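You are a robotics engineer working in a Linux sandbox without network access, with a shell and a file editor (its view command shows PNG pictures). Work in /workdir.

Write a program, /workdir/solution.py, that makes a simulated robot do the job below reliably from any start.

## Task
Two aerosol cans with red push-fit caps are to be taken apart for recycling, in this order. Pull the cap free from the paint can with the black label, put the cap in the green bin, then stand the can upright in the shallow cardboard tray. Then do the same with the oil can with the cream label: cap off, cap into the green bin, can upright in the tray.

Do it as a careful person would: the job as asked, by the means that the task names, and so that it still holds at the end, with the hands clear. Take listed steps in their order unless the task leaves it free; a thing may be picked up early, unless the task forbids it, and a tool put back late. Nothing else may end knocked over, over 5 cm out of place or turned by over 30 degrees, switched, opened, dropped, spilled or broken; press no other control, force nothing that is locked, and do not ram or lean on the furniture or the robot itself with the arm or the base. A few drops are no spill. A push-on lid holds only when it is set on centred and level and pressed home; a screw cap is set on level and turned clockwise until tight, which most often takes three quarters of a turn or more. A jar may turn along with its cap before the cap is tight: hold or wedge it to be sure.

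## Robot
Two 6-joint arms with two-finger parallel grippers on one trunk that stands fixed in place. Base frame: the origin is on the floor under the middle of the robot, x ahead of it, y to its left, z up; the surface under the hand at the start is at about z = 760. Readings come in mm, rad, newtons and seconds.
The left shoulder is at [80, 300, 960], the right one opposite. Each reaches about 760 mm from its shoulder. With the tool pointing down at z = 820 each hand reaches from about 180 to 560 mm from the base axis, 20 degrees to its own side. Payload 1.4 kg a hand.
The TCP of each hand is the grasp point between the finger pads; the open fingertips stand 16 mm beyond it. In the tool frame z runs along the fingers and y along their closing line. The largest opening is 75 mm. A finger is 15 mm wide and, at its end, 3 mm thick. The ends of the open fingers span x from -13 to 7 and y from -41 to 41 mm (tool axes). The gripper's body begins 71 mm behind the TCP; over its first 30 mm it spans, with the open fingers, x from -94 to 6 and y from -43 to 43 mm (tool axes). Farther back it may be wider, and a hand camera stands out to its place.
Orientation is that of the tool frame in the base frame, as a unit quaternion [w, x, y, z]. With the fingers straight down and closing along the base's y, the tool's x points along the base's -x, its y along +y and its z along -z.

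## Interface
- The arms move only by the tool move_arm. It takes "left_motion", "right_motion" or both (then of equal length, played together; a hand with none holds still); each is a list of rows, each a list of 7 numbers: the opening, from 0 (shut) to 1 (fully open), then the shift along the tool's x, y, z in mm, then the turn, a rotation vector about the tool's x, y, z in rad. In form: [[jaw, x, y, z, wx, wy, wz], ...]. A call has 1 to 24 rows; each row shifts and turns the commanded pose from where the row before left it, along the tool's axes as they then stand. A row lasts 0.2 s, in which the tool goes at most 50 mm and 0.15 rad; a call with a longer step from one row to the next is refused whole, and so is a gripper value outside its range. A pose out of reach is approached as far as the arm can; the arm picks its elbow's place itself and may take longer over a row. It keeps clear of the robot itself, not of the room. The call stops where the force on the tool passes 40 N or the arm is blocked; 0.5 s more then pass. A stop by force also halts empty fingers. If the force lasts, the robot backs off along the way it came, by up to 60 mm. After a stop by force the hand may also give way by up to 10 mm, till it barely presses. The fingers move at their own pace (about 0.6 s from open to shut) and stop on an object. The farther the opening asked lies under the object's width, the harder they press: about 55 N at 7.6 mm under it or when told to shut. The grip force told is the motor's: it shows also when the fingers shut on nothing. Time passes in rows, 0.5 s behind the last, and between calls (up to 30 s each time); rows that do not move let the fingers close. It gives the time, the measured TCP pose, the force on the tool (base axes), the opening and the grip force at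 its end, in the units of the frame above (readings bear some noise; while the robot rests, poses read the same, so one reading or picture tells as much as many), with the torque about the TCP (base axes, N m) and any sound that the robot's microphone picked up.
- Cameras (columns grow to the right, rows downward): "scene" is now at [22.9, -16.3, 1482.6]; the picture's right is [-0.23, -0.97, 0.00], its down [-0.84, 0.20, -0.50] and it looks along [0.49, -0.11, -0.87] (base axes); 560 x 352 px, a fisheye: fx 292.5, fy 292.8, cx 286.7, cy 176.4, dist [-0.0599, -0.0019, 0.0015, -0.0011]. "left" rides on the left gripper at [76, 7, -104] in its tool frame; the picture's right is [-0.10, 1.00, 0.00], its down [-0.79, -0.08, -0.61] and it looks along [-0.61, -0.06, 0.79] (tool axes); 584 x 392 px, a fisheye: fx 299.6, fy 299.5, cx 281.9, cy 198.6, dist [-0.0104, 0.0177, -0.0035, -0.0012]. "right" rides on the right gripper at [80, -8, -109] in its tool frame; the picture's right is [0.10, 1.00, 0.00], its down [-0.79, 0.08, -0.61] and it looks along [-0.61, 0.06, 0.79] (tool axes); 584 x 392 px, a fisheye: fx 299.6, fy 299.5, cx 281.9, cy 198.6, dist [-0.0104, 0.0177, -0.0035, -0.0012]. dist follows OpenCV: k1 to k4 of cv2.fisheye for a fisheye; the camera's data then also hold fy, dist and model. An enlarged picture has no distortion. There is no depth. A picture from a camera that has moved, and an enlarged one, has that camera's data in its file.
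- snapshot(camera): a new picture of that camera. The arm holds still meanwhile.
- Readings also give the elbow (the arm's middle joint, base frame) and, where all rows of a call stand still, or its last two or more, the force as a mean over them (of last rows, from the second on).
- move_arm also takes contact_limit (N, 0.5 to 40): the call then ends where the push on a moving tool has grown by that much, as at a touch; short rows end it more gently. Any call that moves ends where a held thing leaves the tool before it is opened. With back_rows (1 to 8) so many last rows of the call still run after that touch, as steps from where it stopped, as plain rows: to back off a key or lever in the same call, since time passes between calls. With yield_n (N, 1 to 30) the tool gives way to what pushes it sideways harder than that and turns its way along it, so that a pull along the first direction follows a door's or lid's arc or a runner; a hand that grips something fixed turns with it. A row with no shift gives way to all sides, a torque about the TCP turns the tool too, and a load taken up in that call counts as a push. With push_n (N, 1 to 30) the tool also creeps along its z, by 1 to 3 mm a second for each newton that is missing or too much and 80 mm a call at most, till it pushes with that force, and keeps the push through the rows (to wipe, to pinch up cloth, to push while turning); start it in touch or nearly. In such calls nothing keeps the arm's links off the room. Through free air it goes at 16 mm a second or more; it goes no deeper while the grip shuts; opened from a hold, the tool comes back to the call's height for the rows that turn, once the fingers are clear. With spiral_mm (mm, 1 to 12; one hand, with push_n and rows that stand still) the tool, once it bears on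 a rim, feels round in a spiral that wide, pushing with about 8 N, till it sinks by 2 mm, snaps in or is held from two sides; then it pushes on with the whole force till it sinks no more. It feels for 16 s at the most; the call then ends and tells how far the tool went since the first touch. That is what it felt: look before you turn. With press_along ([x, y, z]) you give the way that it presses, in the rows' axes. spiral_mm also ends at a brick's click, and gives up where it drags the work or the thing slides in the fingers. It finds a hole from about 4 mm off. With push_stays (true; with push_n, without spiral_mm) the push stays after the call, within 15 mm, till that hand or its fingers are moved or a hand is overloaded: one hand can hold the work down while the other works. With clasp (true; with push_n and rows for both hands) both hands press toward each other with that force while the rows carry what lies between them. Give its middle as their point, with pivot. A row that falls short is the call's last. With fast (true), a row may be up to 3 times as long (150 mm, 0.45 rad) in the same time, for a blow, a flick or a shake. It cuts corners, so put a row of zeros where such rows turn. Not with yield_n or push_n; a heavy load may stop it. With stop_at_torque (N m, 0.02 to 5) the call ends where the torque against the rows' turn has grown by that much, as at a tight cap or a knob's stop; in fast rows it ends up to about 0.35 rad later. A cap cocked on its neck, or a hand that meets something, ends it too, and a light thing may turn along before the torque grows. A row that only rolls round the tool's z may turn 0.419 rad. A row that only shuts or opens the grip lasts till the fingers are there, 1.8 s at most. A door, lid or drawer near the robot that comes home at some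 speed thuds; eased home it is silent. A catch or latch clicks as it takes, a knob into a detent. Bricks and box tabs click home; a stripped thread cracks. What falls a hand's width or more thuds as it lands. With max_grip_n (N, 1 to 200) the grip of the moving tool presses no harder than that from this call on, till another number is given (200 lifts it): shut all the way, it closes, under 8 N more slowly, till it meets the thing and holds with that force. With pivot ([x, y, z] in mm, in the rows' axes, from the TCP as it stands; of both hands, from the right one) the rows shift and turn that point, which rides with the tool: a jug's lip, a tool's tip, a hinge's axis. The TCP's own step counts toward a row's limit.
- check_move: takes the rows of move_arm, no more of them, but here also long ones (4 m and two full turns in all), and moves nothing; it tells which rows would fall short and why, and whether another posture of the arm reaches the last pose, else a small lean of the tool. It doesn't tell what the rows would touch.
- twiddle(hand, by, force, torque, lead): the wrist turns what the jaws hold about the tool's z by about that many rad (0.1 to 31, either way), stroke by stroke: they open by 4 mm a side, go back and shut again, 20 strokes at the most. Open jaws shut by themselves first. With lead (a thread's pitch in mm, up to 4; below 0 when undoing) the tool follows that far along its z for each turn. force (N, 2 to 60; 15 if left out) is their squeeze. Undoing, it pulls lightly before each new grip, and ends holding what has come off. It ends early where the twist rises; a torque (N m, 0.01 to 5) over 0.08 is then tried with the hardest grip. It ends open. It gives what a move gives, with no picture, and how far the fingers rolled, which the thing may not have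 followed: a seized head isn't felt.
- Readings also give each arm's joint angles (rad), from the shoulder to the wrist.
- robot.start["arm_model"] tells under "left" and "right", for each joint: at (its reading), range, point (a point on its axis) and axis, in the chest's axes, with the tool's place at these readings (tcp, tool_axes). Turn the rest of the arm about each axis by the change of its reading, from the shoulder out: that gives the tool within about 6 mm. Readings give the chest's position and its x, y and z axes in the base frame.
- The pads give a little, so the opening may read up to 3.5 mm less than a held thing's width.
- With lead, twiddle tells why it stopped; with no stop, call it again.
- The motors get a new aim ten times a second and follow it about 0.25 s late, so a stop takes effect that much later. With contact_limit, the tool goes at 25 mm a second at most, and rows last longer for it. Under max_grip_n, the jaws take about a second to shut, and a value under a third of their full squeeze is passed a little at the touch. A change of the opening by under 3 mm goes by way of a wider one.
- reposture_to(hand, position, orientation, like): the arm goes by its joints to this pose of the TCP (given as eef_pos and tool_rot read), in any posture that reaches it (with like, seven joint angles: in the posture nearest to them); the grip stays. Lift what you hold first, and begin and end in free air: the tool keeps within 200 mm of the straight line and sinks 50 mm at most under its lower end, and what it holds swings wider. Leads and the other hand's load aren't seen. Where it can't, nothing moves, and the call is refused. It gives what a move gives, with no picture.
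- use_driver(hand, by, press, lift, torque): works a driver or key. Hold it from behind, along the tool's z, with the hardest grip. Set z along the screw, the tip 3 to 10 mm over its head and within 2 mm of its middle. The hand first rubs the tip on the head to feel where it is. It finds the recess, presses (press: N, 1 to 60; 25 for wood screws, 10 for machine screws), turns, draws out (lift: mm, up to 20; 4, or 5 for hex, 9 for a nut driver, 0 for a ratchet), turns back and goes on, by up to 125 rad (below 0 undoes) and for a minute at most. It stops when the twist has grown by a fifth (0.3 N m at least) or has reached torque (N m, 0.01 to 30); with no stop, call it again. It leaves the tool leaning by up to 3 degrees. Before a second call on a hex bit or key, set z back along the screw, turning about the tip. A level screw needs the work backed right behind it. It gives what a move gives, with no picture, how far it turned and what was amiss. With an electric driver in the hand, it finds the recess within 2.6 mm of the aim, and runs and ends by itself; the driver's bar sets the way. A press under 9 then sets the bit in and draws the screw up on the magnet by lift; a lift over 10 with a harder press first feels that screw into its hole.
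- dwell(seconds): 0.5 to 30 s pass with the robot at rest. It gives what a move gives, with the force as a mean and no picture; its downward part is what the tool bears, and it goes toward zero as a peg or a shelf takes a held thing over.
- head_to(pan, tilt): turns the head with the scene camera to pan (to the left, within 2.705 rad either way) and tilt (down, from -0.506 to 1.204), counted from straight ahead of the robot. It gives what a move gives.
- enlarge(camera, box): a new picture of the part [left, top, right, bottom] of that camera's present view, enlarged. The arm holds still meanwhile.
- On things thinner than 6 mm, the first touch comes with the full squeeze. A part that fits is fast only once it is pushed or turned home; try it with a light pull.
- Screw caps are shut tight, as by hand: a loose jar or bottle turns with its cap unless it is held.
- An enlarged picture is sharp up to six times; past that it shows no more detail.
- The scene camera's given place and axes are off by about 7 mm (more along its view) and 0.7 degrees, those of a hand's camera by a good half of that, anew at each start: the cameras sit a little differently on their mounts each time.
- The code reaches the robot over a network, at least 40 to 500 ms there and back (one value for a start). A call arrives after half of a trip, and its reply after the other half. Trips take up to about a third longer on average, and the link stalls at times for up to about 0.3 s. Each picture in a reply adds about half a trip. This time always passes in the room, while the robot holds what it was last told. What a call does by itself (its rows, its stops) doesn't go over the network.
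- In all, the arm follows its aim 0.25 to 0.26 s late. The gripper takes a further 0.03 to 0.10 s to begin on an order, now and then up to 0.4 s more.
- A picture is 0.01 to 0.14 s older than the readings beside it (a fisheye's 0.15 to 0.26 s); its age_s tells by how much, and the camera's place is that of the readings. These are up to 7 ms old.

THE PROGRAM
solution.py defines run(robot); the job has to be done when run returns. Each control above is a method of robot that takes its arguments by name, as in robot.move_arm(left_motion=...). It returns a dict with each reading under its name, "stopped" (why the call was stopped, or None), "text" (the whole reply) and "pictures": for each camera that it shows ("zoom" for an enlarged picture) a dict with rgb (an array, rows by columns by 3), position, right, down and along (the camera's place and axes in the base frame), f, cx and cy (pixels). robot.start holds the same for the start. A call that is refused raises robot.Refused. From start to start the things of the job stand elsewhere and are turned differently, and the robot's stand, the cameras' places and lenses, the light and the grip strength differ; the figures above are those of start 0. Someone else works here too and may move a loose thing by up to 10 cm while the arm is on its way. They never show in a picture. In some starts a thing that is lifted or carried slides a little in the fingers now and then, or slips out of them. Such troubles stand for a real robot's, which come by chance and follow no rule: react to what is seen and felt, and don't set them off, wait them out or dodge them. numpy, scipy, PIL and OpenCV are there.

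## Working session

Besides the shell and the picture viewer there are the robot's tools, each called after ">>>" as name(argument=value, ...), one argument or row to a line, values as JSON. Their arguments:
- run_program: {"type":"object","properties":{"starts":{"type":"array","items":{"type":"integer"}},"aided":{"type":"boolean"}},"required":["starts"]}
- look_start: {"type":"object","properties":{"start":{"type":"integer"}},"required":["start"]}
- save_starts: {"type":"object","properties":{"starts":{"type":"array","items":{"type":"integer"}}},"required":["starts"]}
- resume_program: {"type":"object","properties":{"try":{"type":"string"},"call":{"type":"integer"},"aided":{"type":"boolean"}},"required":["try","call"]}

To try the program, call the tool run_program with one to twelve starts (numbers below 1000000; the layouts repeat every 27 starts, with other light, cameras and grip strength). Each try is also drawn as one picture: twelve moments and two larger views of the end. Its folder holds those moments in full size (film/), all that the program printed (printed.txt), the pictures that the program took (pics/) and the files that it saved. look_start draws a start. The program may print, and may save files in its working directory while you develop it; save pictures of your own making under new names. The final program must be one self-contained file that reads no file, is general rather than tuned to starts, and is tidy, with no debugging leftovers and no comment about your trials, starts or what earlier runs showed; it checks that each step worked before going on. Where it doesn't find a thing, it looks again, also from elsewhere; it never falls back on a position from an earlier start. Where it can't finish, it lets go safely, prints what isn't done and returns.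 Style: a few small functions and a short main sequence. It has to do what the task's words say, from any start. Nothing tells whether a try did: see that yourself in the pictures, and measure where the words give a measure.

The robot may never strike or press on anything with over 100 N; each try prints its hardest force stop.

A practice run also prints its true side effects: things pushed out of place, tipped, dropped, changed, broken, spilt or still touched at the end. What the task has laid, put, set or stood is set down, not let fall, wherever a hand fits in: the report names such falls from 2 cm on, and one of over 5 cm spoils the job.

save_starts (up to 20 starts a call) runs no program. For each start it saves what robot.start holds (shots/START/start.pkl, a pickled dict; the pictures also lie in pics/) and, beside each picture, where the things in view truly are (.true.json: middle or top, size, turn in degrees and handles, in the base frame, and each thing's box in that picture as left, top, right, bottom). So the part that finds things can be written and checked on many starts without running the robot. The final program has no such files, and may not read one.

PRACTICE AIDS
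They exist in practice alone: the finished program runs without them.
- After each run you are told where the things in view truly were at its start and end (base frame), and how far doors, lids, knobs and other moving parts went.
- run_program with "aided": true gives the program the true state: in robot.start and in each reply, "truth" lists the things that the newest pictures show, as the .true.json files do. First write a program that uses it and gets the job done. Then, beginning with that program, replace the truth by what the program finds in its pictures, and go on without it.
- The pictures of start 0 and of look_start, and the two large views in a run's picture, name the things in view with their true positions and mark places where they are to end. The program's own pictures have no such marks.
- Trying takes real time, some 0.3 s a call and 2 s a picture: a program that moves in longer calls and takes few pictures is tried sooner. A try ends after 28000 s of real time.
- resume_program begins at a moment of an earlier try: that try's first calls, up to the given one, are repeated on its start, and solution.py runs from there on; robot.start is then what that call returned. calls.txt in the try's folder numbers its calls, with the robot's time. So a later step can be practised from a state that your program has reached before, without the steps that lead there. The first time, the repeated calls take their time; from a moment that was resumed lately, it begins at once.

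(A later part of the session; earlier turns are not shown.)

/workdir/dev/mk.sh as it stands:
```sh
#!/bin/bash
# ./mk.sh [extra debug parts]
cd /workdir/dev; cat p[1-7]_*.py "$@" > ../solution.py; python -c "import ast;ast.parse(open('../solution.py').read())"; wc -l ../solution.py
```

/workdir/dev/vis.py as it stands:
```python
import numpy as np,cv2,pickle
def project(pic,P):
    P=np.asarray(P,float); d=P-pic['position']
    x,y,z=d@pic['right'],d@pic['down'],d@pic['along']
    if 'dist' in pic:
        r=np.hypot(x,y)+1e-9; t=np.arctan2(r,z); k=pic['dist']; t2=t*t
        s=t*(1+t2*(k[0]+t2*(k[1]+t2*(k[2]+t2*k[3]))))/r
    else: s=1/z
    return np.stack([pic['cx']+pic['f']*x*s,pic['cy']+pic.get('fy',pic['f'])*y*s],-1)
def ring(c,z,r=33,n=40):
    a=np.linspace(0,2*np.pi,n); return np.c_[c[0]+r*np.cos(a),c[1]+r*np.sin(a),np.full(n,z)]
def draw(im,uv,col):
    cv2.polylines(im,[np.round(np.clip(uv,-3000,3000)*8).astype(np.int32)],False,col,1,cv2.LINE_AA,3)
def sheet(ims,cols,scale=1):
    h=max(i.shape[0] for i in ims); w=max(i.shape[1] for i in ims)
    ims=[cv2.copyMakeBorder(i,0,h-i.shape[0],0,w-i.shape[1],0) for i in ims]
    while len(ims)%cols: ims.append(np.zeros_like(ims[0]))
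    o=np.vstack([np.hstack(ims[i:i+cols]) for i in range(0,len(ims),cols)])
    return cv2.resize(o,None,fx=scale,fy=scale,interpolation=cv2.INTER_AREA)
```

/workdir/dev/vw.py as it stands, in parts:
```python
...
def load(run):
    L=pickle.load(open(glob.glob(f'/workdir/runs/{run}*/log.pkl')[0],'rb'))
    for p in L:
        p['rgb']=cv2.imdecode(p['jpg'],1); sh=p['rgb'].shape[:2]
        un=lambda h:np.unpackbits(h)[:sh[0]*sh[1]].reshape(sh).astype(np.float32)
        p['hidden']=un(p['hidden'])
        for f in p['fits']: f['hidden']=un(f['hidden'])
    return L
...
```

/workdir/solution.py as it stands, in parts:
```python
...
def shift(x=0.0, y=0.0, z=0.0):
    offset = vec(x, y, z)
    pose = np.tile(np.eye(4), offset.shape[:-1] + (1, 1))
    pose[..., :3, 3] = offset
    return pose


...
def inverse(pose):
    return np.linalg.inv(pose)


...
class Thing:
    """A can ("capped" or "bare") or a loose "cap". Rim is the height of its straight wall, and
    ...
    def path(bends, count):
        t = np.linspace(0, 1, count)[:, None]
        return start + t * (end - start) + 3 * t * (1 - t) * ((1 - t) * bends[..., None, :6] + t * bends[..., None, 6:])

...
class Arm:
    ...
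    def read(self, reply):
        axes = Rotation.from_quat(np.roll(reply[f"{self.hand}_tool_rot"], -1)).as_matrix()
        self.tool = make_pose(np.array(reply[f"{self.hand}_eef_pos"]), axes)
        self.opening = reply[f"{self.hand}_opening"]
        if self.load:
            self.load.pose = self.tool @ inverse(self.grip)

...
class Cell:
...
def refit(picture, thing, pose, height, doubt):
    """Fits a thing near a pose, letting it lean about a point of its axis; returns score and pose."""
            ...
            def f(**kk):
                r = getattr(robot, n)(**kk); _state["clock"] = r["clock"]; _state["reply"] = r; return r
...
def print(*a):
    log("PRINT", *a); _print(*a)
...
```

```bash
cd /workdir/dev && cat p7*.py; cat dbg.py
```

```text
# ---------------------------------------------------------------- the steps

def grasp(arm, thing, tool, grip):
    """Comes up to a thing, corrects the aim by the hand's camera and takes hold."""
    arm.travel(tool @ shift(z=-STAND_OFF))
    pose = sight(arm, thing, tool @ inverse(grip), grip, doubt=16)
    drift = (pose @ grip - tool)[:2, 3] * (not arm.cell.carriers(thing))
    if norm(drift) > 38 + 4 * arm.cell.setbacks:
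        raise Trouble(f"the {thing.name} has been moved")
    for _ in range(3):
        arm.settle(pose @ grip @ shift(z=-45), within=(5, 2, 5))
        pose = sight(arm, thing, pose, grip, doubt=4)
        if np.all(abs(inverse(arm.tool) @ pose @ grip)[:2, 3] < [10, 5]):
            break
    arm.settle(pose @ grip @ shift(z=-22), within=(5, 1.2, 5))
    arm.settle(pose @ grip)
    if norm((pose @ grip - arm.tool)[:3, 3]) > 13:
        arm.cell.recentre(drift)
        raise Trouble(f"the {arm.hand} hand can't get to the {thing.name}")
    arm.take(thing, grip)


def bin_ease(cell, arm):
    """How well an arm reaches into the bin, from 0 to 1."""
    cap = cell.jobs[0][1]
    return np.clip(plan_bin(cell, arm, replace(cap), shift(z=cap.height / 2) @ aim(0, 0.7))[1] / 0.25, 0, 1)


def tray_ease(cell, arm, can):
    """For each way to grip a bare can, how well an arm then reaches into the tray, from 0 to 1."""
    return np.clip(plan_tray(cell, arm, can, grips(replace(can, kind="bare", pose=np.eye(4))))[1] / 0.6, 0, 1)


def onward_ease(cell, arm, thing):
    """For each way to grip a thing, how well an arm can then do what is to be done with it. A
    fallen can is best gripped so that it can be stood up at once, or else squarely from above."""
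    ways = grips(thing)
    if thing.kind == "cap":
        return np.full(len(ways), bin_ease(cell, arm))
    if not thing.upright():
        return np.eye(len(ways))[0] + 1 - 2 * abs(ways[:, 2, 2])
    if thing.kind == "bare":
        return tray_ease(cell, arm, thing)
    meetings = np.array([plan_meeting(cell, arm, thing, way, FOOT_GRIP)[0] for way in ways])
    return bin_ease(cell, arm) + 0.5 * tray_ease(cell, arm, thing).max() + 0.6 * np.maximum(meetings, 1.5)


def pick_up(cell, thing, arms):
    """Lifts a thing with the free hand that suits it and its goal best. After setbacks the
    choice of the grip varies, so as not to repeat what failed."""
    ways, plans = grips(thing), []
    for arm in arms:
        tools, eases = reach(arm, thing.pose, ways, cell.solids(thing, cell.tray))
        if not arm.load and eases.max() > 0:
            near = 1 - norm(thing.middle() - MOUNT[arm.hand][:3, 3]) / 1000
            merits = (eases > 0) * (6 * np.minimum(eases, 0.3) + eases + near + 2 * onward_ease(cell, arm, thing)[:, None])
            best = best_index(merits * rng.uniform(1, 1 + 0.03 * cell.setbacks, merits.shape))
            plans.append((merits[best], arm, tools[best], ways[best[0]]))
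    if not plans:
        raise Trouble(f"no free hand can grip the {thing.name}")
    _, arm, tool, grip = max(plans, key=lambda plan: plan[0])
    make_room(cell, arm, tool @ shift(z=[0, -STAND_OFF]))
    grasp(arm, thing, tool, grip)
    arm.glide([shift(z=OVER_TABLE) @ arm.tool], 20.0)
    return arm


def join_hands(cell, carrier, ways, worths=0.0):
    """Brings the carrier's load to the other hand, which grips it in the best of some ways."""
    taker = cell.other(carrier)
    merits, helds, takens = zip(*[plan_meeting(cell, carrier, carrier.load, carrier.grip, way) for way in ways])
    if max(merits) <= 0:
        raise Trouble(f"the hands can't meet at the {carrier.load.name}")
    best = np.argmax((np.array(merits) > 0) * (np.array(merits) + worths))
    park(taker)
    carrier.travel(helds[best])
    grasp(taker, carrier.load, carrier.tool @ inverse(helds[best]) @ takens[best], ways[best])


def pull_cap(cell, can, cap):
    """Pulls the cap along the can's axis, and rocks it more and more till it comes."""
    holder, puller = sorted(cell.arms, key=lambda arm: arm.grip[2, 3])
    neck, start = holder.tool @ inverse(holder.grip) @ shift(z=can.rim), puller.tool
    apart, pulling = norm((puller.tool - holder.tool)[:3, 3]), braced(puller.hand, start, PULL)
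    for step in range(10):
        rock = turn("x", 0.035 * step * (-1) ** step)
        puller.steer([neck @ shift(z=30 + 4 * step) @ rock @ inverse(neck) @ pulling], 15.0)
        if norm((puller.tool - holder.tool)[:3, 3]) > apart + 30:
            puller.load, puller.grip = cap, shift(z=cap.height - can.height) @ puller.grip
            can.lose_cap(cap)
            return puller.glide([neck @ shift(z=85) @ inverse(neck) @ start])
    raise Trouble(f"the {can.name}'s cap does not come off")


def hand_over(cell, giver):
    """The other hand takes a bare can by its top, and the giver lets go of its foot."""
    can, taker = giver.load, cell.other(giver)
    if not taker.load:
        join_hands(cell, giver, grips(can), tray_ease(cell, taker, can))
    level = giver.tool
    taker.glide([taker.tool])
    giver.steer([level])
    giver.let_go()
    giver.glide([giver.tool @ shift(z=-40), level @ shift(z=-STAND_OFF)])
    return taker


def set_down(arm, goal):
    """Lowers the load toward a tool pose till something bears it, and lets go."""
    heights = [np.inf, arm.tool[2, 3] - goal[2, 3]]
    for _ in range(20):
        arm.nudge(shift(z=heights[-1] - np.clip(heights[-1] - 15, 7, 30)) @ goal)
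        heights.append(arm.tool[2, 3] - goal[2, 3])
        pressing = arm.tool[2, 3] - arm.command[2, 3]
        if pressing > (3 if heights[-3] - heights[-1] < 5 else 15) or heights[-1] < -30:
            break
    if not -30 < heights[-1] < 38:
        raise Trouble(f"the {arm.load.name} did not come to rest where it should")
    arm.steer([shift(z=-3) @ arm.tool])
    arm.let_go()


def stand(arm, goal):
    """Stands the load down from above a tool pose and draws the hand back."""
    set_down(arm, goal)
    arm.glide([arm.tool @ shift(z=-STAND_OFF)])


def make_room(cell, arm, tools):
    """Gets the other arm out of the way of these tool poses."""
    other, balls = cell.other(arm), arm_balls(arm.hand, posture_of(arm.hand, tools))
    if other.load:
        other.travel(plan_aside(cell, other, Balls(balls.centres.reshape(-1, 3), np.tile(balls.radii, len(tools)))))
    else:
        park(other)


def put_aside(cell, arm, taker):
    """Stands the arm's load on the table, where the taker can reach it. A fallen can that is
    gripped too low to be stood up is laid down so that it can be gripped better."""
    low = arm.load.kind != "cap" and arm.grip[2, 3] < arm.load.rim - 40
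    goal = plan_lay(cell, arm) if low else plan_relay(cell, arm, taker)
    make_room(cell, arm, shift(z=[0, OVER_TABLE]) @ goal)
    arm.travel(shift(z=OVER_TABLE) @ goal)
    stand(arm, goal)


def empty_hands(cell):
    """Stands whatever the hands hold on the table."""
    for arm in cell.arms:
        if arm.load and not arm.holds_foot() and len(cell.carriers(arm.load)) < 2:
            put_aside(cell, arm, cell.other(arm) if arm.load.kind == "cap" else arm)
    for arm in cell.arms:
        if arm.holds_foot():
            put_aside(cell, hand_over(cell, arm), cell.other(arm))


def relay(cell, arm, taker):
    """Passes the arm's load to the taker by way of the table."""
    thing = arm.load
    put_aside(cell, arm, taker)
    empty_hands(cell)
    pick_up(cell, thing, [taker])


def put_in_bin(cell, arm, goal):
    """Sets the held cap on the bin's floor and checks that it is there."""
    cap = arm.load
    make_room(cell, arm, shift(z=[0, OVER_BIN, OVER_BIN + 50]) @ goal)
    arm.travel(shift(z=OVER_BIN) @ goal)
    goal = sight_bin(cell, arm) @ goal
    arm.settle(shift(z=OVER_BIN) @ goal, within=(6, 3, 6))
    set_down(arm, goal)
    arm.nudge(shift(z=OVER_BIN) @ goal)
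    cap.pose, cap.done = sight_cap(cell, arm, cap), True


def uncap(cell, can, cap):
    """Takes the cap off, after passing the can on if only the other hand reaches the bin."""
    arm = (cell.carriers(can) or [pick_up(cell, can, cell.arms)])[0]
    other = cell.other(arm)
    if not other.load and not arm.holds_foot():
        if arm.grip[2, 3] < can.rim:
            return relay(cell, arm, arm)
        if bin_ease(cell, arm) < 0.3 and bin_ease(cell, other) > 0.5:
            return relay(cell, arm, other)
    if not other.load:
        join_hands(cell, arm, grips(can) if arm.holds_foot() else [FOOT_GRIP])
    return pull_cap(cell, can, cap)


def bin_cap(cell, cap):
    if not cell.carriers(cap):
        if not any(bin_ease(cell, arm) > 0.3 for arm in cell.arms if not arm.load):
            empty_hands(cell)
        pick_up(cell, cap, cell.arms)
    arm, = cell.carriers(cap)
    goal, easy = plan_bin(cell, arm, cap, arm.grip)
    if easy > 0:
        put_in_bin(cell, arm, goal)
    else:
        relay(cell, arm, cell.other(arm))


def stand_in_tray(cell, can):
    arms = cell.carriers(can) or [pick_up(cell, can, cell.arms)]
    arm = min(arms, key=lambda each: each.grip[2, 3])
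    if arm.holds_foot():
        arm = hand_over(cell, arm)
    park(cell.other(arm))
    (goal,), (easy,) = plan_tray(cell, arm, can, arm.grip[None])
    if easy < 0.25 * tray_ease(cell, cell.other(arm), can).max():
        relay(cell, arm, cell.other(arm))
    elif easy > 0:
        arm.travel(shift(z=OVER_TRAY) @ goal)
        planned = cell.tray.pose
        if not find_box(cell, look_round(cell), cell.tray) or norm((cell.tray.pose - planned)[:3, 3]) > 12:
            raise Trouble("the tray is not where it was")
        stand(arm, goal)
        can.done = True
    else:
        relay(cell, arm, arm)


def recycle(cell, can, cap):
    """Takes one can through its steps, from wherever it has got to."""
    for _ in range(12):
        if can.kind == "bare" and not cap.done:
            bin_cap(cell, cap)
        elif not can.upright():
            arm = (cell.carriers(can) or [pick_up(cell, can, cell.arms)])[0]
            put_aside(cell, arm, arm)
        elif can.kind == "capped":
            uncap(cell, can, cap)
        elif not can.done:
            stand_in_tray(cell, can)


def withdraw(cell, arm):
    """Draws a hand up or back, whichever way is clearest; an empty one opens first."""
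    if arm.jaw < 1 and not arm.load:
        arm.let_go()
    ups, backs, leans = grid([0, 50, 110], [0, 50, 100], [0, -0.2, -0.4])
    shares = np.linspace(0.25, 1, 4)[:, None]
    tools = shift(z=shares * ups) @ arm.tool @ shift(z=-shares * backs) @ turn("y", shares ** 2 * leans)
    postures = posture_of(arm.hand, tools)
    gaps = clearance(arm.hand, postures, [*cell.solids(cell.bin, cell.tray), *cell.other(arm).solids()], arm.load_points())
    gaps[-1] = clearance(arm.hand, postures[-1], [*cell.solids(), *cell.other(arm).solids()], arm.load_points())
    merits = np.minimum(gaps, 40).mean(0) - (ups + backs) / 50 + 30 * leans + 300 * np.minimum(slack(postures).min(0), 0)
    arm.glide(tools[:, merits.argmax()])


def take_stock(cell):
    """Draws the hands back, unless both hold the same can, and looks at the scene anew."""
    cell.call("dwell", seconds=1.0)
    for arm in cell.arms:
        if not arm.load or len(cell.carriers(arm.load)) < 2:
            withdraw(cell, arm)
    survey(cell)


def give_up(cell):
    for _ in range(3):
        try:
            empty_hands(cell)
        except Trouble as trouble:
            print(trouble)
    undone = [f"the {thing.name} is not in the {box.name}" for job in cell.jobs
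              for thing, box in zip(job, (cell.tray, cell.bin)) if not thing.done]
    print("Not done:", ", ".join(undone) or "the cans could not be checked in the tray")


def run(robot):
    cell = Cell(robot)
    for _ in range(12):
        try:
            take_stock(cell)
            if not cell.unfinished():
                return print("Both caps are in the bin and both cans stand in the tray.")
            recycle(cell, *cell.unfinished()[0])
        except Trouble as trouble:
            print(trouble)
            cell.setbacks += 1
    return give_up(cell)


# ================================================================ debugging only
import pickle, time, traceback
np.set_printoptions(precision=1, suppress=True, linewidth=200)
_out, _fits, _state = open("out.txt", "w"), [], {}
def log(*a):
    _print(f"{_state.get('clock', 0):6.1f}", *a, file=_out, flush=True)
def _short(a):
    if isinstance(a, Arm): return a.hand
    if isinstance(a, (Thing, Box)): return a.name
    if isinstance(a, np.ndarray) and a.shape == (4, 4): return f"{a[:3, 3].round()}p{np.degrees(np.arcsin(np.clip(-a[2, 2], -1, 1))):.0f}"
    return ""
def _wrap(name):
    inner = globals()[name]
    def outer(*a, **k):
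        log(name, *filter(None, map(_short, a)))
        return inner(*a, **k)
    globals()[name] = outer
for _name in "survey grasp pull_cap hand_over set_down put_aside put_in_bin stand withdraw".split(): _wrap(_name)
_call = Cell.call
def _logged_call(self, control, **k):
    robot = self.robot
    class Spy:
        Refused = robot.Refused
        def __getattr__(s, n):
            def f(**kk):
                r = getattr(robot, n)(**kk); _state["clock"] = r["clock"]; _state["reply"] = r; return r
            return f
    self.robot = Spy()
    try:
        return _call(self, control, **k)
    finally:
        self.robot = robot
        r = _state["reply"]
        extra = [l for l in r["text"].split("\n") if l.strip() and not l.startswith(("left", "right", "chest", "head", "clock", "stops so far", "picture")) or "out of reach" in l]
        for arm in self.arms:
            rows = k.get(arm.hand + "_motion")
            if rows:
                rot = np.degrees(Rotation.from_matrix(arm.command[:3, :3] @ arm.tool[:3, :3].T).as_rotvec())
                log("   mv", arm.hand[0], len(rows), arm.tool[:3, 3], "off", (arm.command - arm.tool)[:3, 3], rot, "F", np.array(r[arm.hand + "_force"]).round(), "op", arm.opening)
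        if extra: log("   TEXT", extra)
Cell.call = _logged_call
_snapshot = Cell.snapshot
def _logged_snapshot(self, camera, box=None):
    robot = self.robot
    class Spy:
        def snapshot(s, **k):
            r = robot.snapshot(**k); _state["truth"] = r.get("truth"); return r
        def enlarge(s, **k): return robot.enlarge(**k)
    self.robot = Spy()
    try: picture = _snapshot(self, camera, box)
    finally: self.robot = robot
    picture.update(truth=_state["truth"], camera="zoom" if box else camera, clock=_state.get("clock"), tools={a.hand: a.tool for a in self.arms}, fits=[])
    _fits.append(picture)
    return picture
Cell.snapshot = _logged_snapshot
_fit = fit
def fit(picture, colour, outline, place, seeds, blur):
    score, pose, numbers = _fit(picture, colour, outline, place, seeds, blur)
    who = getattr(outline, "__self__", None)
    name = f"{who.name}/{getattr(who, 'kind', '')}" if who else "fingers"
    o = outline(picture["position"], pose[None])
    picture["fits"].append(dict(name=name, score=score, pose=pose, numbers=numbers, hidden=picture["hidden"] > 0, start=place(*seeds.mean(0)[:, None])[0],
                                uv=project(picture, o[0])[0][abs(o[2][0]).sum(-1) > 0]))
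    if picture["camera"] != "scene" or score > 0.15:
        log("  fit", len(_fits) - 1, picture["camera"], name, f"{score:.2f}", np.where(abs(seeds.std(0)) < 1, np.degrees(numbers), numbers))
    return score, pose, numbers
_print = print
def print(*a):
    log("PRINT", *a); _print(*a)
_run = run
def run(robot):
    t0 = time.process_time()
    try: _run(robot)
    except Exception: log(traceback.format_exc()); _print("CRASH", traceback.format_exc()[-100:])
    finally:
        for p in _fits:
            p["jpg"] = cv2.imencode(".jpg", p.pop("rgb"), [1, 96, cv2.IMWRITE_JPEG_SAMPLING_FACTOR, 0x111111])[1]
            p["hidden"] = np.packbits(p["hidden"] > 0)
            for f in p["fits"]: f["hidden"] = np.packbits(f["hidden"])
        pickle.dump(_fits, open("log.pkl", "wb")); log("cpu", time.process_time() - t0)
```

```bash
cd /workdir/runs && ls | tail -30; grep -n "PRINT" 026_start541/out.txt; awk '/oil can is not where/{f=NR} {a[NR]=$0} END{for(i=f-22;i<f+60;i++) print substr(a[i],1,220)}' 026_start541/out.txt
```

```text
022_start19
022_start24
022_start6
022_start7
022_start9
023_start18
023_start20
023_start22
023_start23
023_start25
023_start26
024_start22
024_start23
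024_start25
024_start26
025_start1
025_start18
025_start20
026_start541
026_start542
026_start546
026_start554
026_start556
026_start558
026_start560
026_start562
026_start563
026_start564
026_start565
026_start566
254: 487.7 PRINT the oil can is not where it was
287: 542.1 PRINT the oil can slipped out of the right hand
355: 650.0 PRINT Both caps are in the bin and both cans stand in the tray.
 447.6    mv l 4 [551.7  97.4 875.3] off [ 9.7 -3.  20.8] [-1.2 -4.5 -0.5] F [-0.  0. -1.] op 64.5
 449.3    mv l 4 [552.2  96.9 868.5] off [10.1 -2.7 20.6] [-1.2 -4.5 -0.6] F [-1.  0. -1.] op 64.5
 450.9    mv l 4 [553.6  96.9 865.5] off [ 9.  -2.5 16.6] [-1.2 -4.1 -0.5] F [-2.  0.  1.] op 64.5
 452.7    mv l 4 [555.5  96.2 865.2] off [ 6.1 -1.6  9.9] [-0.6 -2.5 -0.3] F [-3.  1.  1.] op 64.5
 454.3    mv l 4 [555.4  96.1 864.9] off [ 3.3 -0.5  3.2] [-0.2 -0.9 -0.2] F [-0.  1.  1.] op 64.5
 456.0    mv l 4 [555.4  95.9 864.6] off [ 0.5  0.7 -3.5] [0.1 0.4 0. ] F [-1. -1. -0.] op 64.5
 457.7    mv l 4 [555.2  95.5 864.6] off [ 0.2  0.4 -3. ] [ 0.1 -0.1 -0.2] F [0. 0. 2.] op 64.5
 458.8    mv l 1 [555.5  95.9 864.7] off [-0.1  0.  -3.1] [ 0.1  0.  -0.3] F [1. 0. 3.] op 75.0
 461.5    mv l 9 [488.4 168.8 887.9] off [-1.5  2.6  1.8] [ 0.2 -0.2  0. ] F [ 2. -0. -2.] op 75.0
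 467.1    mv l 17 [322.4 450.4 986. ] off [1.9 1.8 4. ] [ 0.2 -0.1  0.3] F [-0. -1. -2.] op 75.0
 471.3    mv l 17 [  65.8  594.9 1084.7] off [ 0.3 -0.   1.5] [-0.1  0.4  0.6] F [ 0. -2. -2.] op 75.0
 471.3 grasp right oil can [556.  99. 863.]p34 [  3.   0. 108.]p35
 476.5    mv r 18 [ 389.9 -323.4 1026.1] off [2.9 1.7 2.6] [-0.3 -1.  -0. ] F [-3. -2. -2.] op 75.0
 481.0    mv r 18 [471.8  85.5 927. ] off [-2.4  1.9 -5.3] [-0.4 -0.1  0. ] F [-3. -5.  0.] op 75.0
 481.0   fit 25 right fingers 0.57 [-6.1 -2.9 12.6]
 481.0   fit 25 right oil can/bare 0.44 [ -5.3  23.4   5.6   7.4 -14.1]
 481.0   fit 25 right oil can/bare 0.44 [ 2.1 24.3  5.5  6.7 -5.8]
 486.0    mv r 13 [505.3 115.7 887.6] off [-2.2 -0.3 -8.5] [-0.8  0.2 -0.1] F [0. 1. 1.] op 75.0
 487.7    mv r 4 [506.1 114.9 886.5] off [ -2.7  -1.7 -10.6] [-1.2  0.5 -0.2] F [ 0. -0.  2.] op 75.0
 487.7   fit 26 right fingers 0.55 [-6.1 -3.4 12.4]
 487.7   fit 26 right oil can/bare 0.26 [ 2.1 -3.3  1.4  0.5  0.9]
 487.7   fit 26 right oil can/bare 0.26 [ 2.2 -3.3  1.5  0.5  0.9]
 487.7 PRINT the oil can is not where it was
 491.1 withdraw left
 492.8    mv l 4 [  65.   595.3 1085.5] off [0.3 0.  0. ] [ 0.  0. -0.] F [ 1. -0. -1.] op 75.0
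 492.8 withdraw right
 496.1    mv r 12 [ 414.6   95.5 1018.3] off [-1.3  1.9 10.4] [ 1.1 -0.6 -0.3] F [ 1. -0. -2.] op 75.0
 496.1 survey
 501.6    mv r 18 [ 400.6 -327.9 1051.8] off [-3.6 -0.1 -2.1] [-0.1  0.6  0.2] F [2. 1. 0.] op 75.0
 506.0    mv r 18 [  68.  -592.8 1082.1] off [-1.9 -2.1  4.1] [-0.9 -0.2  0.1] F [ 1.  1. -1.] op 75.0
 508.8   fit 27 scene green bin/ 0.77 [407.9 -72.5  32.6]
 508.8   fit 27 scene tray/ 0.58 [ 656.9 -348.9   67.7]
 508.8   fit 27 scene paint can/bare 0.38 [ 718.1 -487.6]
 508.8   fit 28 zoom paint can/bare 0.54 [ 1.8 -3.2 -3.1  0.2  0.7]
 508.8   fit 28 zoom paint can/bare 0.54 [ 2.  -3.2 -3.2  0.2  0.7]
 508.8   fit 28 scene oil can/bare 0.50 [540.6 126.5]
 508.8   fit 29 zoom oil can/bare 0.57 [-0.4 -1.2 -4.2  0.2 -0.7]
 508.8   fit 29 zoom oil can/bare 0.57 [-0.5 -1.2 -3.9  0.1 -0.7]
 508.8 grasp right oil can [544. 127. 868.]p35 [  3.   0. 108.]p35
 519.2    mv r 18 [ 407.7 -324.  1019. ] off [2.3 0.6 0.2] [-0.1 -0.5  0.1] F [-2. -1. -1.] op 75.0
 523.7    mv r 18 [460.7  98.8 929.6] off [ 0.4  4.9 -1.7] [ 0.1 -0.4 -0. ] F [-3. -5. -1.] op 75.0
 523.7   fit 30 right fingers 0.55 [-6.1 -3.  12.7]
 523.7   fit 30 right oil can/bare 0.43 [ 9.5 -6.  -0.2  5.3 -6.9]
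 523.7   fit 30 right oil can/bare 0.43 [ 9.6 -6.1 -0.2  5.2 -6.9]
 528.4    mv r 11 [515.6 113.3 891.3] off [ 1.7  2.9 -4. ] [ 0.3 -0.2  0.4] F [-5. -5.  0.] op 75.0
 530.0    mv r 4 [519.3 113.4 893.4] off [-0.6  0.9 -8.4] [-0.5  0.2  0.4] F [0. 0. 3.] op 75.0
 531.7    mv r 4 [517.4 111.5 888.6] off [-1.   0.7 -8.1] [-0.8  0.4  0.1] F [-4. -6.  2.] op 75.0
 531.7   fit 31 right fingers 0.57 [-6.1 -3.3 12.6]
 531.7   fit 31 right oil can/bare 0.40 [-5.6 -3.5  4.1  0.1  1.3]
 531.7   fit 31 right oil can/bare 0.40 [-5.5 -3.5  4.1  0.2  1.2]
 535.0    mv r 5 [530.5 112.8 881.2] off [ 0.1  0.6 -7.7] [-0.7  0.8  0.3] F [-5. -5.  0.] op 75.0
 537.1    mv r 6 [550.4 119.4 870.6] off [-0.5  0.1 -7.5] [-0.8  0.6  0.5] F [-5. -5.  0.] op 75.0
 538.9    mv r 1 [550.7 119.4 870.6] off [-0.8  0.1 -7.5] [-0.9  0.6  0.3] F [-6. -5.  0.] op 64.2
 542.1    mv r 11 [560.7 129.4 953.7] off [0. 0. 0.] [0. 0. 0.] F [-0.  0.  0.] op 0.0
 542.1    TEXT ['stopped in row 11 (right hand): the held thing left the tool; the commanded pose is now the measured one']
 542.1 PRINT the oil can slipped out of the right hand
 544.1 withdraw left
 545.8    mv l 4 [  64.7  595.2 1085.6] off [-0.  0.  0.] [-0.  0. -0.] F [ 1.  0. -0.] op 75.0
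 545.8 withdraw right
 547.3    mv r 1 [560.6 129.1 953.3] off [0.1 0.3 0.4] [0.2 0.  0.1] F [-5. -4. -2.] op 74.7
 550.5    mv r 12 [ 477.5   97.5 1093.6] off [-2.5 -0.2 10.5] [ 0.7 -0.6 -0.1] F [ 1.  1. -3.] op 74.7
 550.5 survey
 555.9    mv r 18 [ 435.9 -343.1 1098.6] off [-3.4 -1.7 -1.4] [-0.1  0.7 -0.1] F [2. 0. 1.] op 74.7
 560.4    mv r 18 [  64.5 -594.5 1082.3] off [ 1.6 -0.4  3.9] [-0.2  0.3  0.2] F [ 1.  2. -3.] op 74.7
 563.0   fit 32 scene green bin/ 0.78 [407.8 -72.5  32.5]
 563.0   fit 32 scene tray/ 0.59 [ 656.7 -348.7   67.8]
 563.0   fit 32 scene paint can/bare 0.38 [ 717.9 -487.8]
 563.0   fit 33 zoom paint can/bare 0.53 [ 1.8 -2.7 -2.8  0.2  0.7]
 563.0   fit 33 zoom paint can/bare 0.53 [ 1.6 -2.6 -2.6  0.2  0.7]
 563.0   fit 33 scene oil can/bare 0.51 [535.7 128.8]
 563.0   fit 34 zoom oil can/bare 0.55 [-1.2 -1.8 -3.6  0.2 -0.5]
 563.0   fit 34 zoom oil can/bare 0.55 [-1.1 -1.8 -3.5  0.1 -0.6]
 563.0 grasp right oil can [539. 130. 868.]p35 [  3.   0. 108.]p35
 573.1    mv r 18 [ 396.5 -325.6 1003.9] off [6.3 0.2 3.8] [-0.2 -0.5  0.1] F [-3. -1. -2.] op 74.7
 577.5    mv r 18 [456.  103.8 930.6] off [ 0.2  2.2 -2.7] [ 0.1 -0.2 -0. ] F [-3. -5. -0.] op 74.7
 577.5   fit 35 right fingers 0.55 [-6.1 -3.2 12.3]
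 577.5   fit 35 right oil can/bare 0.42 [ 5.8 -6.4 -1.5  4.7 -4.5]
 577.5   fit 35 right oil can/bare 0.42 [ 8.5 -6.6 -1.1  4.8 -2.6]
 582.0    mv r 10 [507.1 113.7 889.3] off [ 2.6  1.1 -2.7] [ 0.2 -0.1  0.1] F [-5. -4.  1.] op 74.7
 582.0   fit 36 right fingers 0.57 [-5.9 -3.2 12.7]
 582.0   fit 36 right oil can/bare 0.46 [-2.  -4.3  4.4  0.4 -1.2]
 582.0   fit 36 right oil can/bare 0.46 [-1.9 -4.3  4.4  0.5 -1.2]
```

```bash
cd /workdir/runs && awk '/slipped out/{f=NR} {a[NR]=$0} END{for(i=f-24;i<f+8;i++) print substr(a[i],1,260)}' 026_start560/out.txt
```

```text
 225.5 survey
 229.9    mv r 16 [ 384.8 -452.8  986. ] off [0.4 0.3 5.4] [-0.  -0.2 -0.2] F [ 2. -0. -2.] op 75.0
 233.7    mv r 16 [  67.2 -594.6 1083.8] off [-1.1 -0.3  2.4] [ 0.1 -0.1 -0.4] F [-0.  1. -2.] op 75.0
 235.8   fit 12 scene green bin/ 0.87 [445.9 103.6 -90.2]
 235.8   fit 12 scene tray/ 0.46 [774.8  28.7  15.6]
 235.8   fit 12 scene paint can/bare 0.49 [ 687.3 -119.7]
 235.8   fit 13 zoom paint can/bare 0.61 [-2.3 -2.3 -1.1 -0.1  0.6]
 235.8   fit 13 zoom paint can/bare 0.61 [-2.8 -2.1 -0.5 -0.1  0.5]
 235.8   fit 13 scene oil can/capped 0.86 [461.4 389.7]
 235.8   fit 14 zoom oil can/capped 0.85 [-0.5 -1.4 -2.2 -0.6  0.2]
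 235.8   fit 14 zoom oil can/capped 0.85 [-0.7 -1.6 -1.7 -0.6  0.1]
 235.8 grasp left oil can [465. 391. 913.]p30 [  3.   0. 153.]p30
 246.2    mv l 18 [375.8 364.4 967.2] off [ 1.5  1.2 -1.7] [ 0.   0.  -0.2] F [-0. -0.  2.] op 75.0
 246.2   fit 15 left oil can/capped 0.79 [  6.3 -13.7   9.1   2.9  -3.9]
 246.2   fit 15 left oil can/capped 0.78 [  7.3 -13.8   8.8   2.7  -3.8]
 249.5    mv l 10 [433.1 368.6 935.9] off [ 4.4 -0.3  4.5] [ 0.6 -0.7 -0.2] F [-3.  1. -0.] op 75.0
 250.9    mv l 4 [437.7 366.6 942.7] off [2.7 0.2 3.9] [ 0.5 -0.3 -0.3] F [-1.  1.  0.] op 75.0
 250.9   fit 16 left oil can/capped 0.83 [-2.3  1.9 -0.1  0.5  1.2]
 250.9   fit 16 left oil can/capped 0.83 [-2.4  1.9 -0.1  0.5  1.3]
 253.5    mv l 6 [452.4 372.8 934.6] off [3.4 1.9 1.5] [ 0.2 -0.1 -0.2] F [-4. -2.  0.] op 75.0
 255.2    mv l 6 [470.9 381.  920.5] off [4.3 1.2 3. ] [ 0.2 -0.5 -0.1] F [-4. -0.  1.] op 75.0
 256.7    mv l 1 [471.3 381.4 920.5] off [3.9 0.8 3. ] [ 0.3 -0.4 -0.2] F [-4. -1.  0.] op 63.8
 259.5    mv l 10 [485.6 382.6 994.1] off [0. 0. 0.] [0. 0. 0.] F [ 1. -0.  0.] op 0.0
 259.5    TEXT ['stopped in row 10 (left hand): the held thing left the tool; the commanded pose is now the measured one']
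 259.5 PRINT the oil can slipped out of the left hand
 261.1 withdraw left
 262.2    mv l 1 [485.5 382.6 994. ] off [0.1 0.  0.1] [0. 0. 0.] F [-1.  0.  2.] op 75.0
 265.2    mv l 12 [ 398.8  354.3 1136.2] off [-1.5  1.   6.1] [-0.2 -0.4  0.1] F [ 0.  1. -2.] op 75.0
 265.2 withdraw right
 266.6    mv r 4 [  67.4 -595.2 1084.8] off [-0.2  0.1  0. ] [ 0.1  0.  -0.1] F [ 0. -1.  2.] op 75.0
 266.6 survey
 271.5    mv l 18 [  67.2  592.7 1083.5] off [-1.1  2.2  2.7] [ 0.3 -0.3  0.2] F [ 2. -2. -3.] op 75.0
```

```bash
cd /workdir/dev && cat tr.py; python tr.py 026_start541 "penetrating oil can" 2>&1 | tail -22; cat vz.py | head -40
```

```text
import sys
from vw import *
L=load(sys.argv[1])
for i,p in enumerate(L):
    if p['truth']: print(i,p['clock'],p['camera'],[(t['name'][:5],[int(v) for v in t['centre']],t.get('tilt')) for t in p['truth'] if sys.argv[2] in t['name']])
20 342.7 left [('penet', [604, -131, 1036], 4)]
21 373.0 left [('penet', [604, -132, 1036], 4)]
22 399.7 left [('penet', [572, 78, 1105], 5)]
23 404.1 left [('penet', [572, 78, 1105], 5)]
24 407.2 left [('penet', [572, 78, 1105], 5)]
25 481.0 right [('penet', [543, 113, 841], 0)]
26 487.7 right [('penet', [543, 113, 841], 0)]
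27 508.8 scene [('penet', [543, 113, 841], 0)]
28 508.8 zoom [('penet', [543, 113, 841], 0)]
29 508.8 zoom [('penet', [543, 113, 841], 0)]
30 523.7 right [('penet', [543, 113, 841], 0)]
31 531.7 right [('penet', [544, 113, 841], 0)]
32 563.0 scene [('penet', [538, 115, 841], 0)]
33 563.0 zoom [('penet', [538, 115, 841], 0)]
34 563.0 zoom [('penet', [538, 115, 841], 0)]
35 577.5 right [('penet', [538, 115, 841], 0)]
36 582.0 right [('penet', [538, 115, 841], 0)]
37 586.8 right [('penet', [538, 115, 841], 0)]
38 614.0 scene [('penet', [594, -416, 945], 4)]
39 650.0 scene [('penet', [582, -419, 845], 0)]
40 650.0 zoom [('penet', [582, -419, 845], 0)]
41 650.0 zoom [('penet', [582, -419, 845], 0)]
import sys,cv2,numpy as np
from vw import *
ims=[]
for a in sys.argv[1:]:
    run,idx=a.split(':'); L=load(run)
    ims+=[draw(L[int(i)],i,2) for i in idx.split(',')]
cv2.imwrite('/workdir/pics/a.png',sheet(ims,2,.85))
```

```bash
cd /workdir/dev && python vz.py 026_start541:25,26,30,31 && echo ok
```

```text
ok
```

View /workdir/pics/a.png

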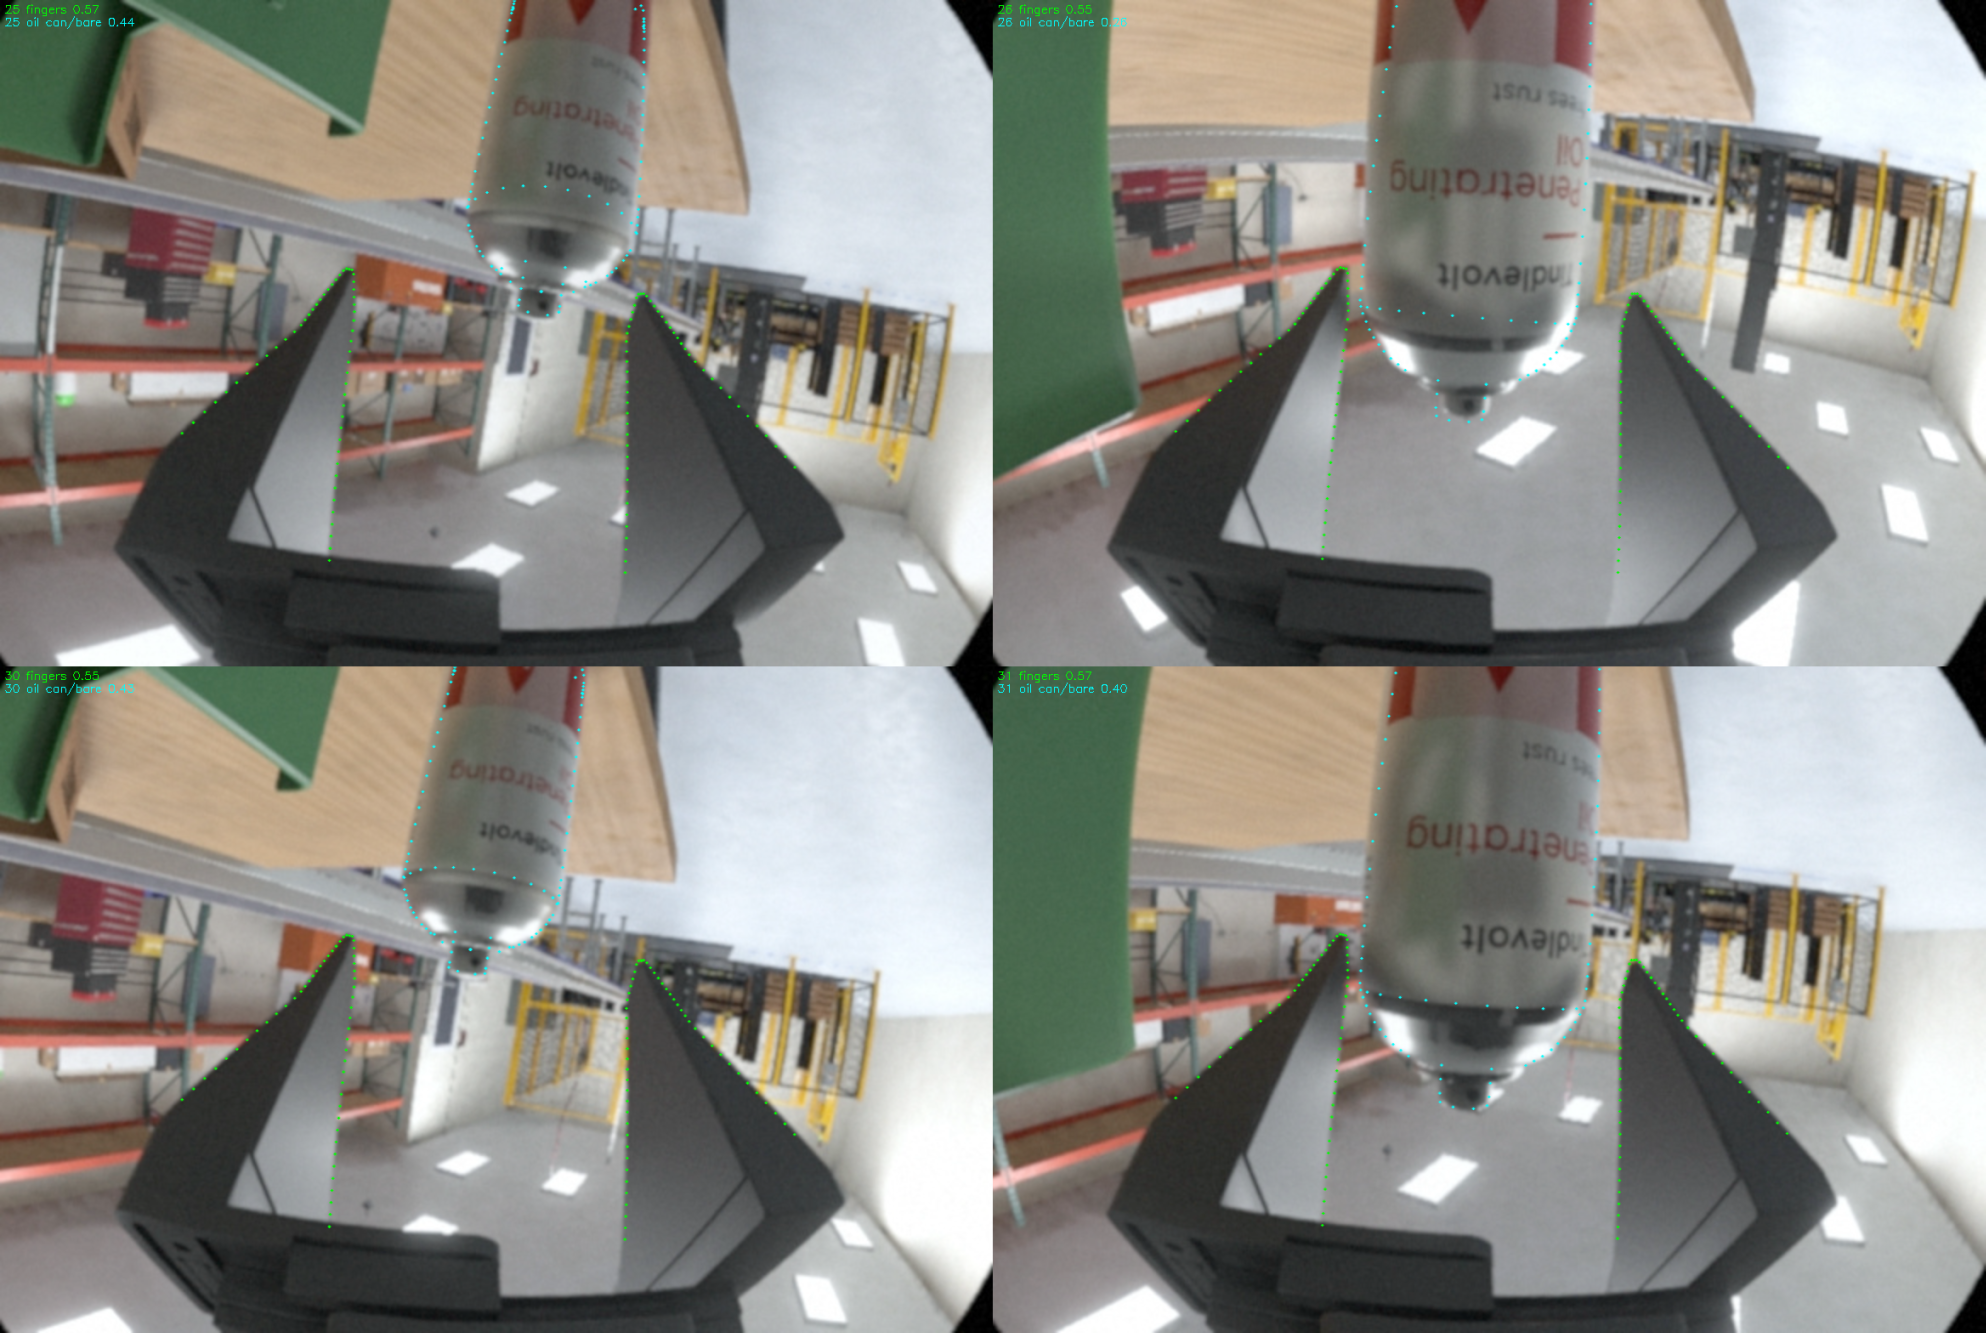

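```bash
cd /workdir/dev && ./mk.sh && awk 'length>120{print FILENAME": "FNR": "length}' p[1-7]*.py | wc -l; awk 'length>120{print FILENAME":"FNR": "$0}' p[1-7]*.py; python -m pyflakes ../solution.py 2>&1 | head; cat > unused.py <<'E'
import ast,sys,collections
src=open('/workdir/solution.py').read(); t=ast.parse(src)
used=collections.Counter()
for n in ast.walk(t):
    if isinstance(n,ast.Name) and isinstance(n.ctx,ast.Load): used[n.id]+=1
    if isinstance(n,ast.Attribute) and isinstance(n.ctx,ast.Load): used[n.attr]+=1
for n in ast.walk(t):
    if isinstance(n,(ast.FunctionDef,ast.ClassDef)) and not used[n.name]: print('unused def',n.name)
    if isinstance(n,ast.Name) and isinstance(n.ctx,ast.Store) and not used[n.id]: print('unused name',n.id,n.lineno)
    if isinstance(n,ast.Attribute) and isinstance(n.ctx,ast.Store) and not used[n.attr]: print('unused attr',n.attr,n.lineno)
    if isinstance(n,ast.alias) and not used[(n.asname or n.name).split('.')[0]]: print('unused import',n.name)
    if isinstance(n,ast.FunctionDef):
        loc={m.id for m in ast.walk(n) if isinstance(m,ast.Name) and isinstance(m.ctx,ast.Load)}
        for a in n.args.args:
            if a.arg not in loc and not a.arg.startswith('_'): print('unused arg',n.name,a.arg)
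        for m in ast.walk(n):
            if isinstance(m,ast.Name) and isinstance(m.ctx,ast.Store) and m.id not in loc and m.id!='_': print('unused local',n.name,m.id)
        if n.end_lineno-n.lineno>22: print('long',n.name,n.end_lineno-n.lineno+1)
print(sum(isinstance(n,ast.FunctionDef) for n in ast.walk(t)),'functions')
E
python unused.py
```

```text
1393 ../solution.py
18
p2_vision.py:123:         trials = rows[:, None] + (lengths * rng.normal(size=(count, len(lengths), size))) @ shape.swapaxes(1, 2) * spread
p3_world.py:227:         result[good] = np.minimum(result[good], (clearance(hand, posture[good], solids, load) - tight) / (ample - tight))
p4_plan.py:20:         return np.array([grip_at(thing.rim - 32, 15), *grip_at(thing.rim * 0.6, *grid(np.arange(-45, 46, 9), [0, np.pi]))])
p4_plan.py:30:     return tools, ease(arm.hand, tools, moves, solids, hopeless=0) * (1 - 0.1 * np.arange(len(ways)) / len(ways))[:, None]
p4_plan.py:81:     return poses[np.argmax(np.minimum(both, 0.7) + (both > 0) - norm(poses[:, :3, 3] - can.pose[:3, 3]) / 2000)] @ arm.grip
p4_plan.py:96:         return np.minimum(ease(arm.hand, tools, moves, solids, load, 2, 18), cell.bin.depth(carry(tools, load)).min(-1) / 18)
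p4_plan.py:180:         seeds = scatter(np.tile([0, -30, 100, 0, 0, 0], 2), spread, 200 * daring) * rng.uniform(0, daring, (200 * daring, 1))
p5_robot.py:49:         rows = np.maximum(norm(np.diff(poses[:, :3, 3], axis=0)), 330 * (turns[:-1].inv() * turns[1:]).magnitude()) / pace
p5_robot.py:180:         return [*self.bin.solids(self.bin in but), *self.tray.solids(self.tray in but), *[thing.solid() for thing in things]]
p6_see.py:25:             seeds = np.c_[points[rng.integers(len(points), size=count), :2], rng.normal(yaw, 0.2 if box.green else 0.06, count)]
p6_see.py:64:     return best_fit(fit(picture, "red", thing.outline, place, scatter(0, spread, 4000), blur + doubt / 8) for blur in (1, 2.5))[:2]
p6_see.py:80:     if any(other is not thing and other.done and norm(other.middle() - middle[0]) < 50 for other in cell.loose_things()):
p6_see.py:100:     fits = [fit(past_walls(cell, picture, seeds.mean(0)), "red", thing.outline, place, seeds, 2.5) for place, seeds in searches]
p6_see.py:152:         needed = [thing for thing in missing if thing.pose is None or not cell.unfinished() or thing in cell.unfinished()[0]]
p6_see.py:176:     score, _, numbers = best_fit(fit(picture, "green", cell.bin.outline, partial(place, end), seeds, 6) for end in (0, np.pi))
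p7_steps.py:58:             merits = (eases > 0) * (6 * np.minimum(eases, 0.3) + eases + near + 2 * onward_ease(cell, arm, thing)[:, None])
p7_steps.py:249:     gaps = clearance(arm.hand, postures, [*cell.solids(cell.bin, cell.tray), *cell.other(arm).solids()], arm.load_points())
p7_steps.py:251:     merits = np.minimum(gaps, 40).mean(0) - (ups + backs) / 50 + 30 * leans + 300 * np.minimum(slack(postures).min(0), 0)
python3.13: No module named pyflakes
long fit 28
long round_outline 31
long plan_meeting 25
long plan_route 28
unused def __init__
unused def __init__
unused name _ 128
unused name _ 1119
unused name _ 1220
unused name _ 1336
unused name _ 1372
unused name _ 1384
unused name _ 161
unused name _ 161
unused name _ 227
unused name _ 512
unused name _ 803
unused name _ 1013
unused name _ 1088
unused name _ 1103
unused name _ 1170
unused name _ 932
unused name _ 939
unused name _ 829
unused name _ 632
unused name _ 890
141 functions
```

```bash
cd /workdir/dev && cat vw.py | head -40 && cat > t_sight.py <<'E'
import sys; sys.path.insert(0,'/workdir')
from vw import *
import solution as S
L=load('026_start541')
for i in (25,26,30,31):
    p=L[i]; f=[f for f in p['fits'] if 'oil' in f['name']][0]
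    pic=dict(p); pic['hidden']=f['hidden'].astype(np.float32) if f['hidden'].ndim==2 else np.unpackbits(f['hidden'])[:p['rgb'].shape[0]*p['rgb'].shape[1]].reshape(p['rgb'].shape[:2]).astype(np.float32)
    th=S.Thing("oil can","bare",130,162,False)
    for d in (4,10,16,22):
        out=[]
        for k in range(3):
            s,pose=S.refit(pic,th,f['start'],108,d); out.append((round(float(s),2),(S.inverse(p['tools']['right'])@pose@S.shift(z=108))[:3,3].round(0).tolist()))
        print(i,d,out)
E
python t_sight.py
```

```text
import sys,glob,pickle,numpy as np,cv2
from vis import sheet
def load(run):
    L=pickle.load(open(glob.glob(f'/workdir/runs/{run}*/log.pkl')[0],'rb'))
    for p in L:
        p['rgb']=cv2.imdecode(p['jpg'],1); sh=p['rgb'].shape[:2]
        un=lambda h:np.unpackbits(h)[:sh[0]*sh[1]].reshape(sh).astype(np.float32)
        p['hidden']=un(p['hidden'])
        for f in p['fits']: f['hidden']=un(f['hidden'])
    return L
def draw(p,i,S=1):
    im=cv2.resize((255*(p['rgb'][:,:,::-1]/255.)**.75).astype(np.uint8),None,fx=S,fy=S); best={}
    for f in p['fits']:
        if f['score']>best.get(f['name'],{'score':-9})['score']: best[f['name']]=f
    for k,f in enumerate(best.values()):
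        col=[(0,255,0),(255,255,0),(0,255,255),(255,0,255),(255,128,0),(0,128,255)][k%6]
        for uv in f['uv']: cv2.circle(im,tuple(np.round(((np.clip(uv,-99,999)+.5)*S-.5)*4).astype(int)),4,col,-1,cv2.LINE_AA,2)
        cv2.putText(im,f"{i} {f['name']} {f['score']:.2f}",(5,15+15*k),0,.45,col)
    return im
if __name__=='__main__':
    ims=[]
    for a in sys.argv[1:]:
        run,idx=a.split(':'); L=load(run)
        ims+=[draw(L[i],i) for i in (range(len(L)) if not idx else eval(f'np.r_[{idx.replace("-",":")}]')) if i<len(L)]
    cv2.imwrite('/workdir/pics/a.png',sheet(ims,3 if len(ims)<10 else 4,1 if len(ims)<10 else .8))
25 4 [(0.11, [3.0, 7.0, 103.0]), (0.11, [3.0, 7.0, 103.0]), (0.11, [3.0, 7.0, 103.0])]
25 10 [(0.44, [1.0, 26.0, 102.0]), (0.44, [1.0, 26.0, 102.0]), (0.44, [1.0, 26.0, 102.0])]
25 16 [(0.44, [1.0, 26.0, 103.0]), (0.44, [1.0, 26.0, 102.0]), (0.44, [1.0, 26.0, 102.0])]
25 22 [(0.44, [5.0, 25.0, 97.0]), (0.44, [5.0, 25.0, 97.0]), (0.44, [5.0, 25.0, 97.0])]
26 4 [(0.26, [2.0, -5.0, 43.0]), (0.26, [2.0, -5.0, 43.0]), (0.26, [2.0, -5.0, 43.0])]
26 10 [(0.32, [16.0, -4.0, 39.0]), (0.32, [16.0, -4.0, 40.0]), (0.32, [16.0, -4.0, 39.0])]
26 16 [(0.4, [-2.0, -5.0, 45.0]), (0.4, [-3.0, -5.0, 45.0]), (0.4, [-2.0, -5.0, 44.0])]
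26 22 [(0.41, [-1.0, -5.0, 44.0]), (0.4, [-3.0, -5.0, 45.0]), (0.41, [-2.0, -5.0, 44.0])]
30 4 [(0.42, [-2.0, -2.0, 109.0]), (0.42, [-2.0, -2.0, 109.0]), (0.42, [-2.0, -2.0, 109.0])]
30 10 [(0.43, [-4.0, -2.0, 112.0]), (0.43, [-4.0, -2.0, 112.0]), (0.43, [-4.0, -2.0, 113.0])]
30 16 [(0.43, [0.0, -1.0, 108.0]), (0.43, [0.0, -1.0, 107.0]), (0.43, [-4.0, -2.0, 113.0])]
30 22 [(0.43, [1.0, -1.0, 107.0]), (0.43, [0.0, -1.0, 107.0]), (0.43, [-4.0, -2.0, 113.0])]
31 4 [(0.4, [1.0, -4.0, 35.0]), (0.4, [2.0, -4.0, 35.0]), (0.4, [2.0, -4.0, 35.0])]
31 10 [(0.41, [2.0, -4.0, 35.0]), (0.41, [2.0, -4.0, 34.0]), (0.41, [2.0, -4.0, 34.0])]
31 16 [(0.41, [2.0, -4.0, 34.0]), (0.41, [2.0, -4.0, 34.0]), (0.41, [2.0, -4.0, 34.0])]
31 22 [(0.4, [2.0, -4.0, 35.0]), (0.4, [2.0, -4.0, 34.0]), (0.41, [2.0, -4.0, 34.0])]
```

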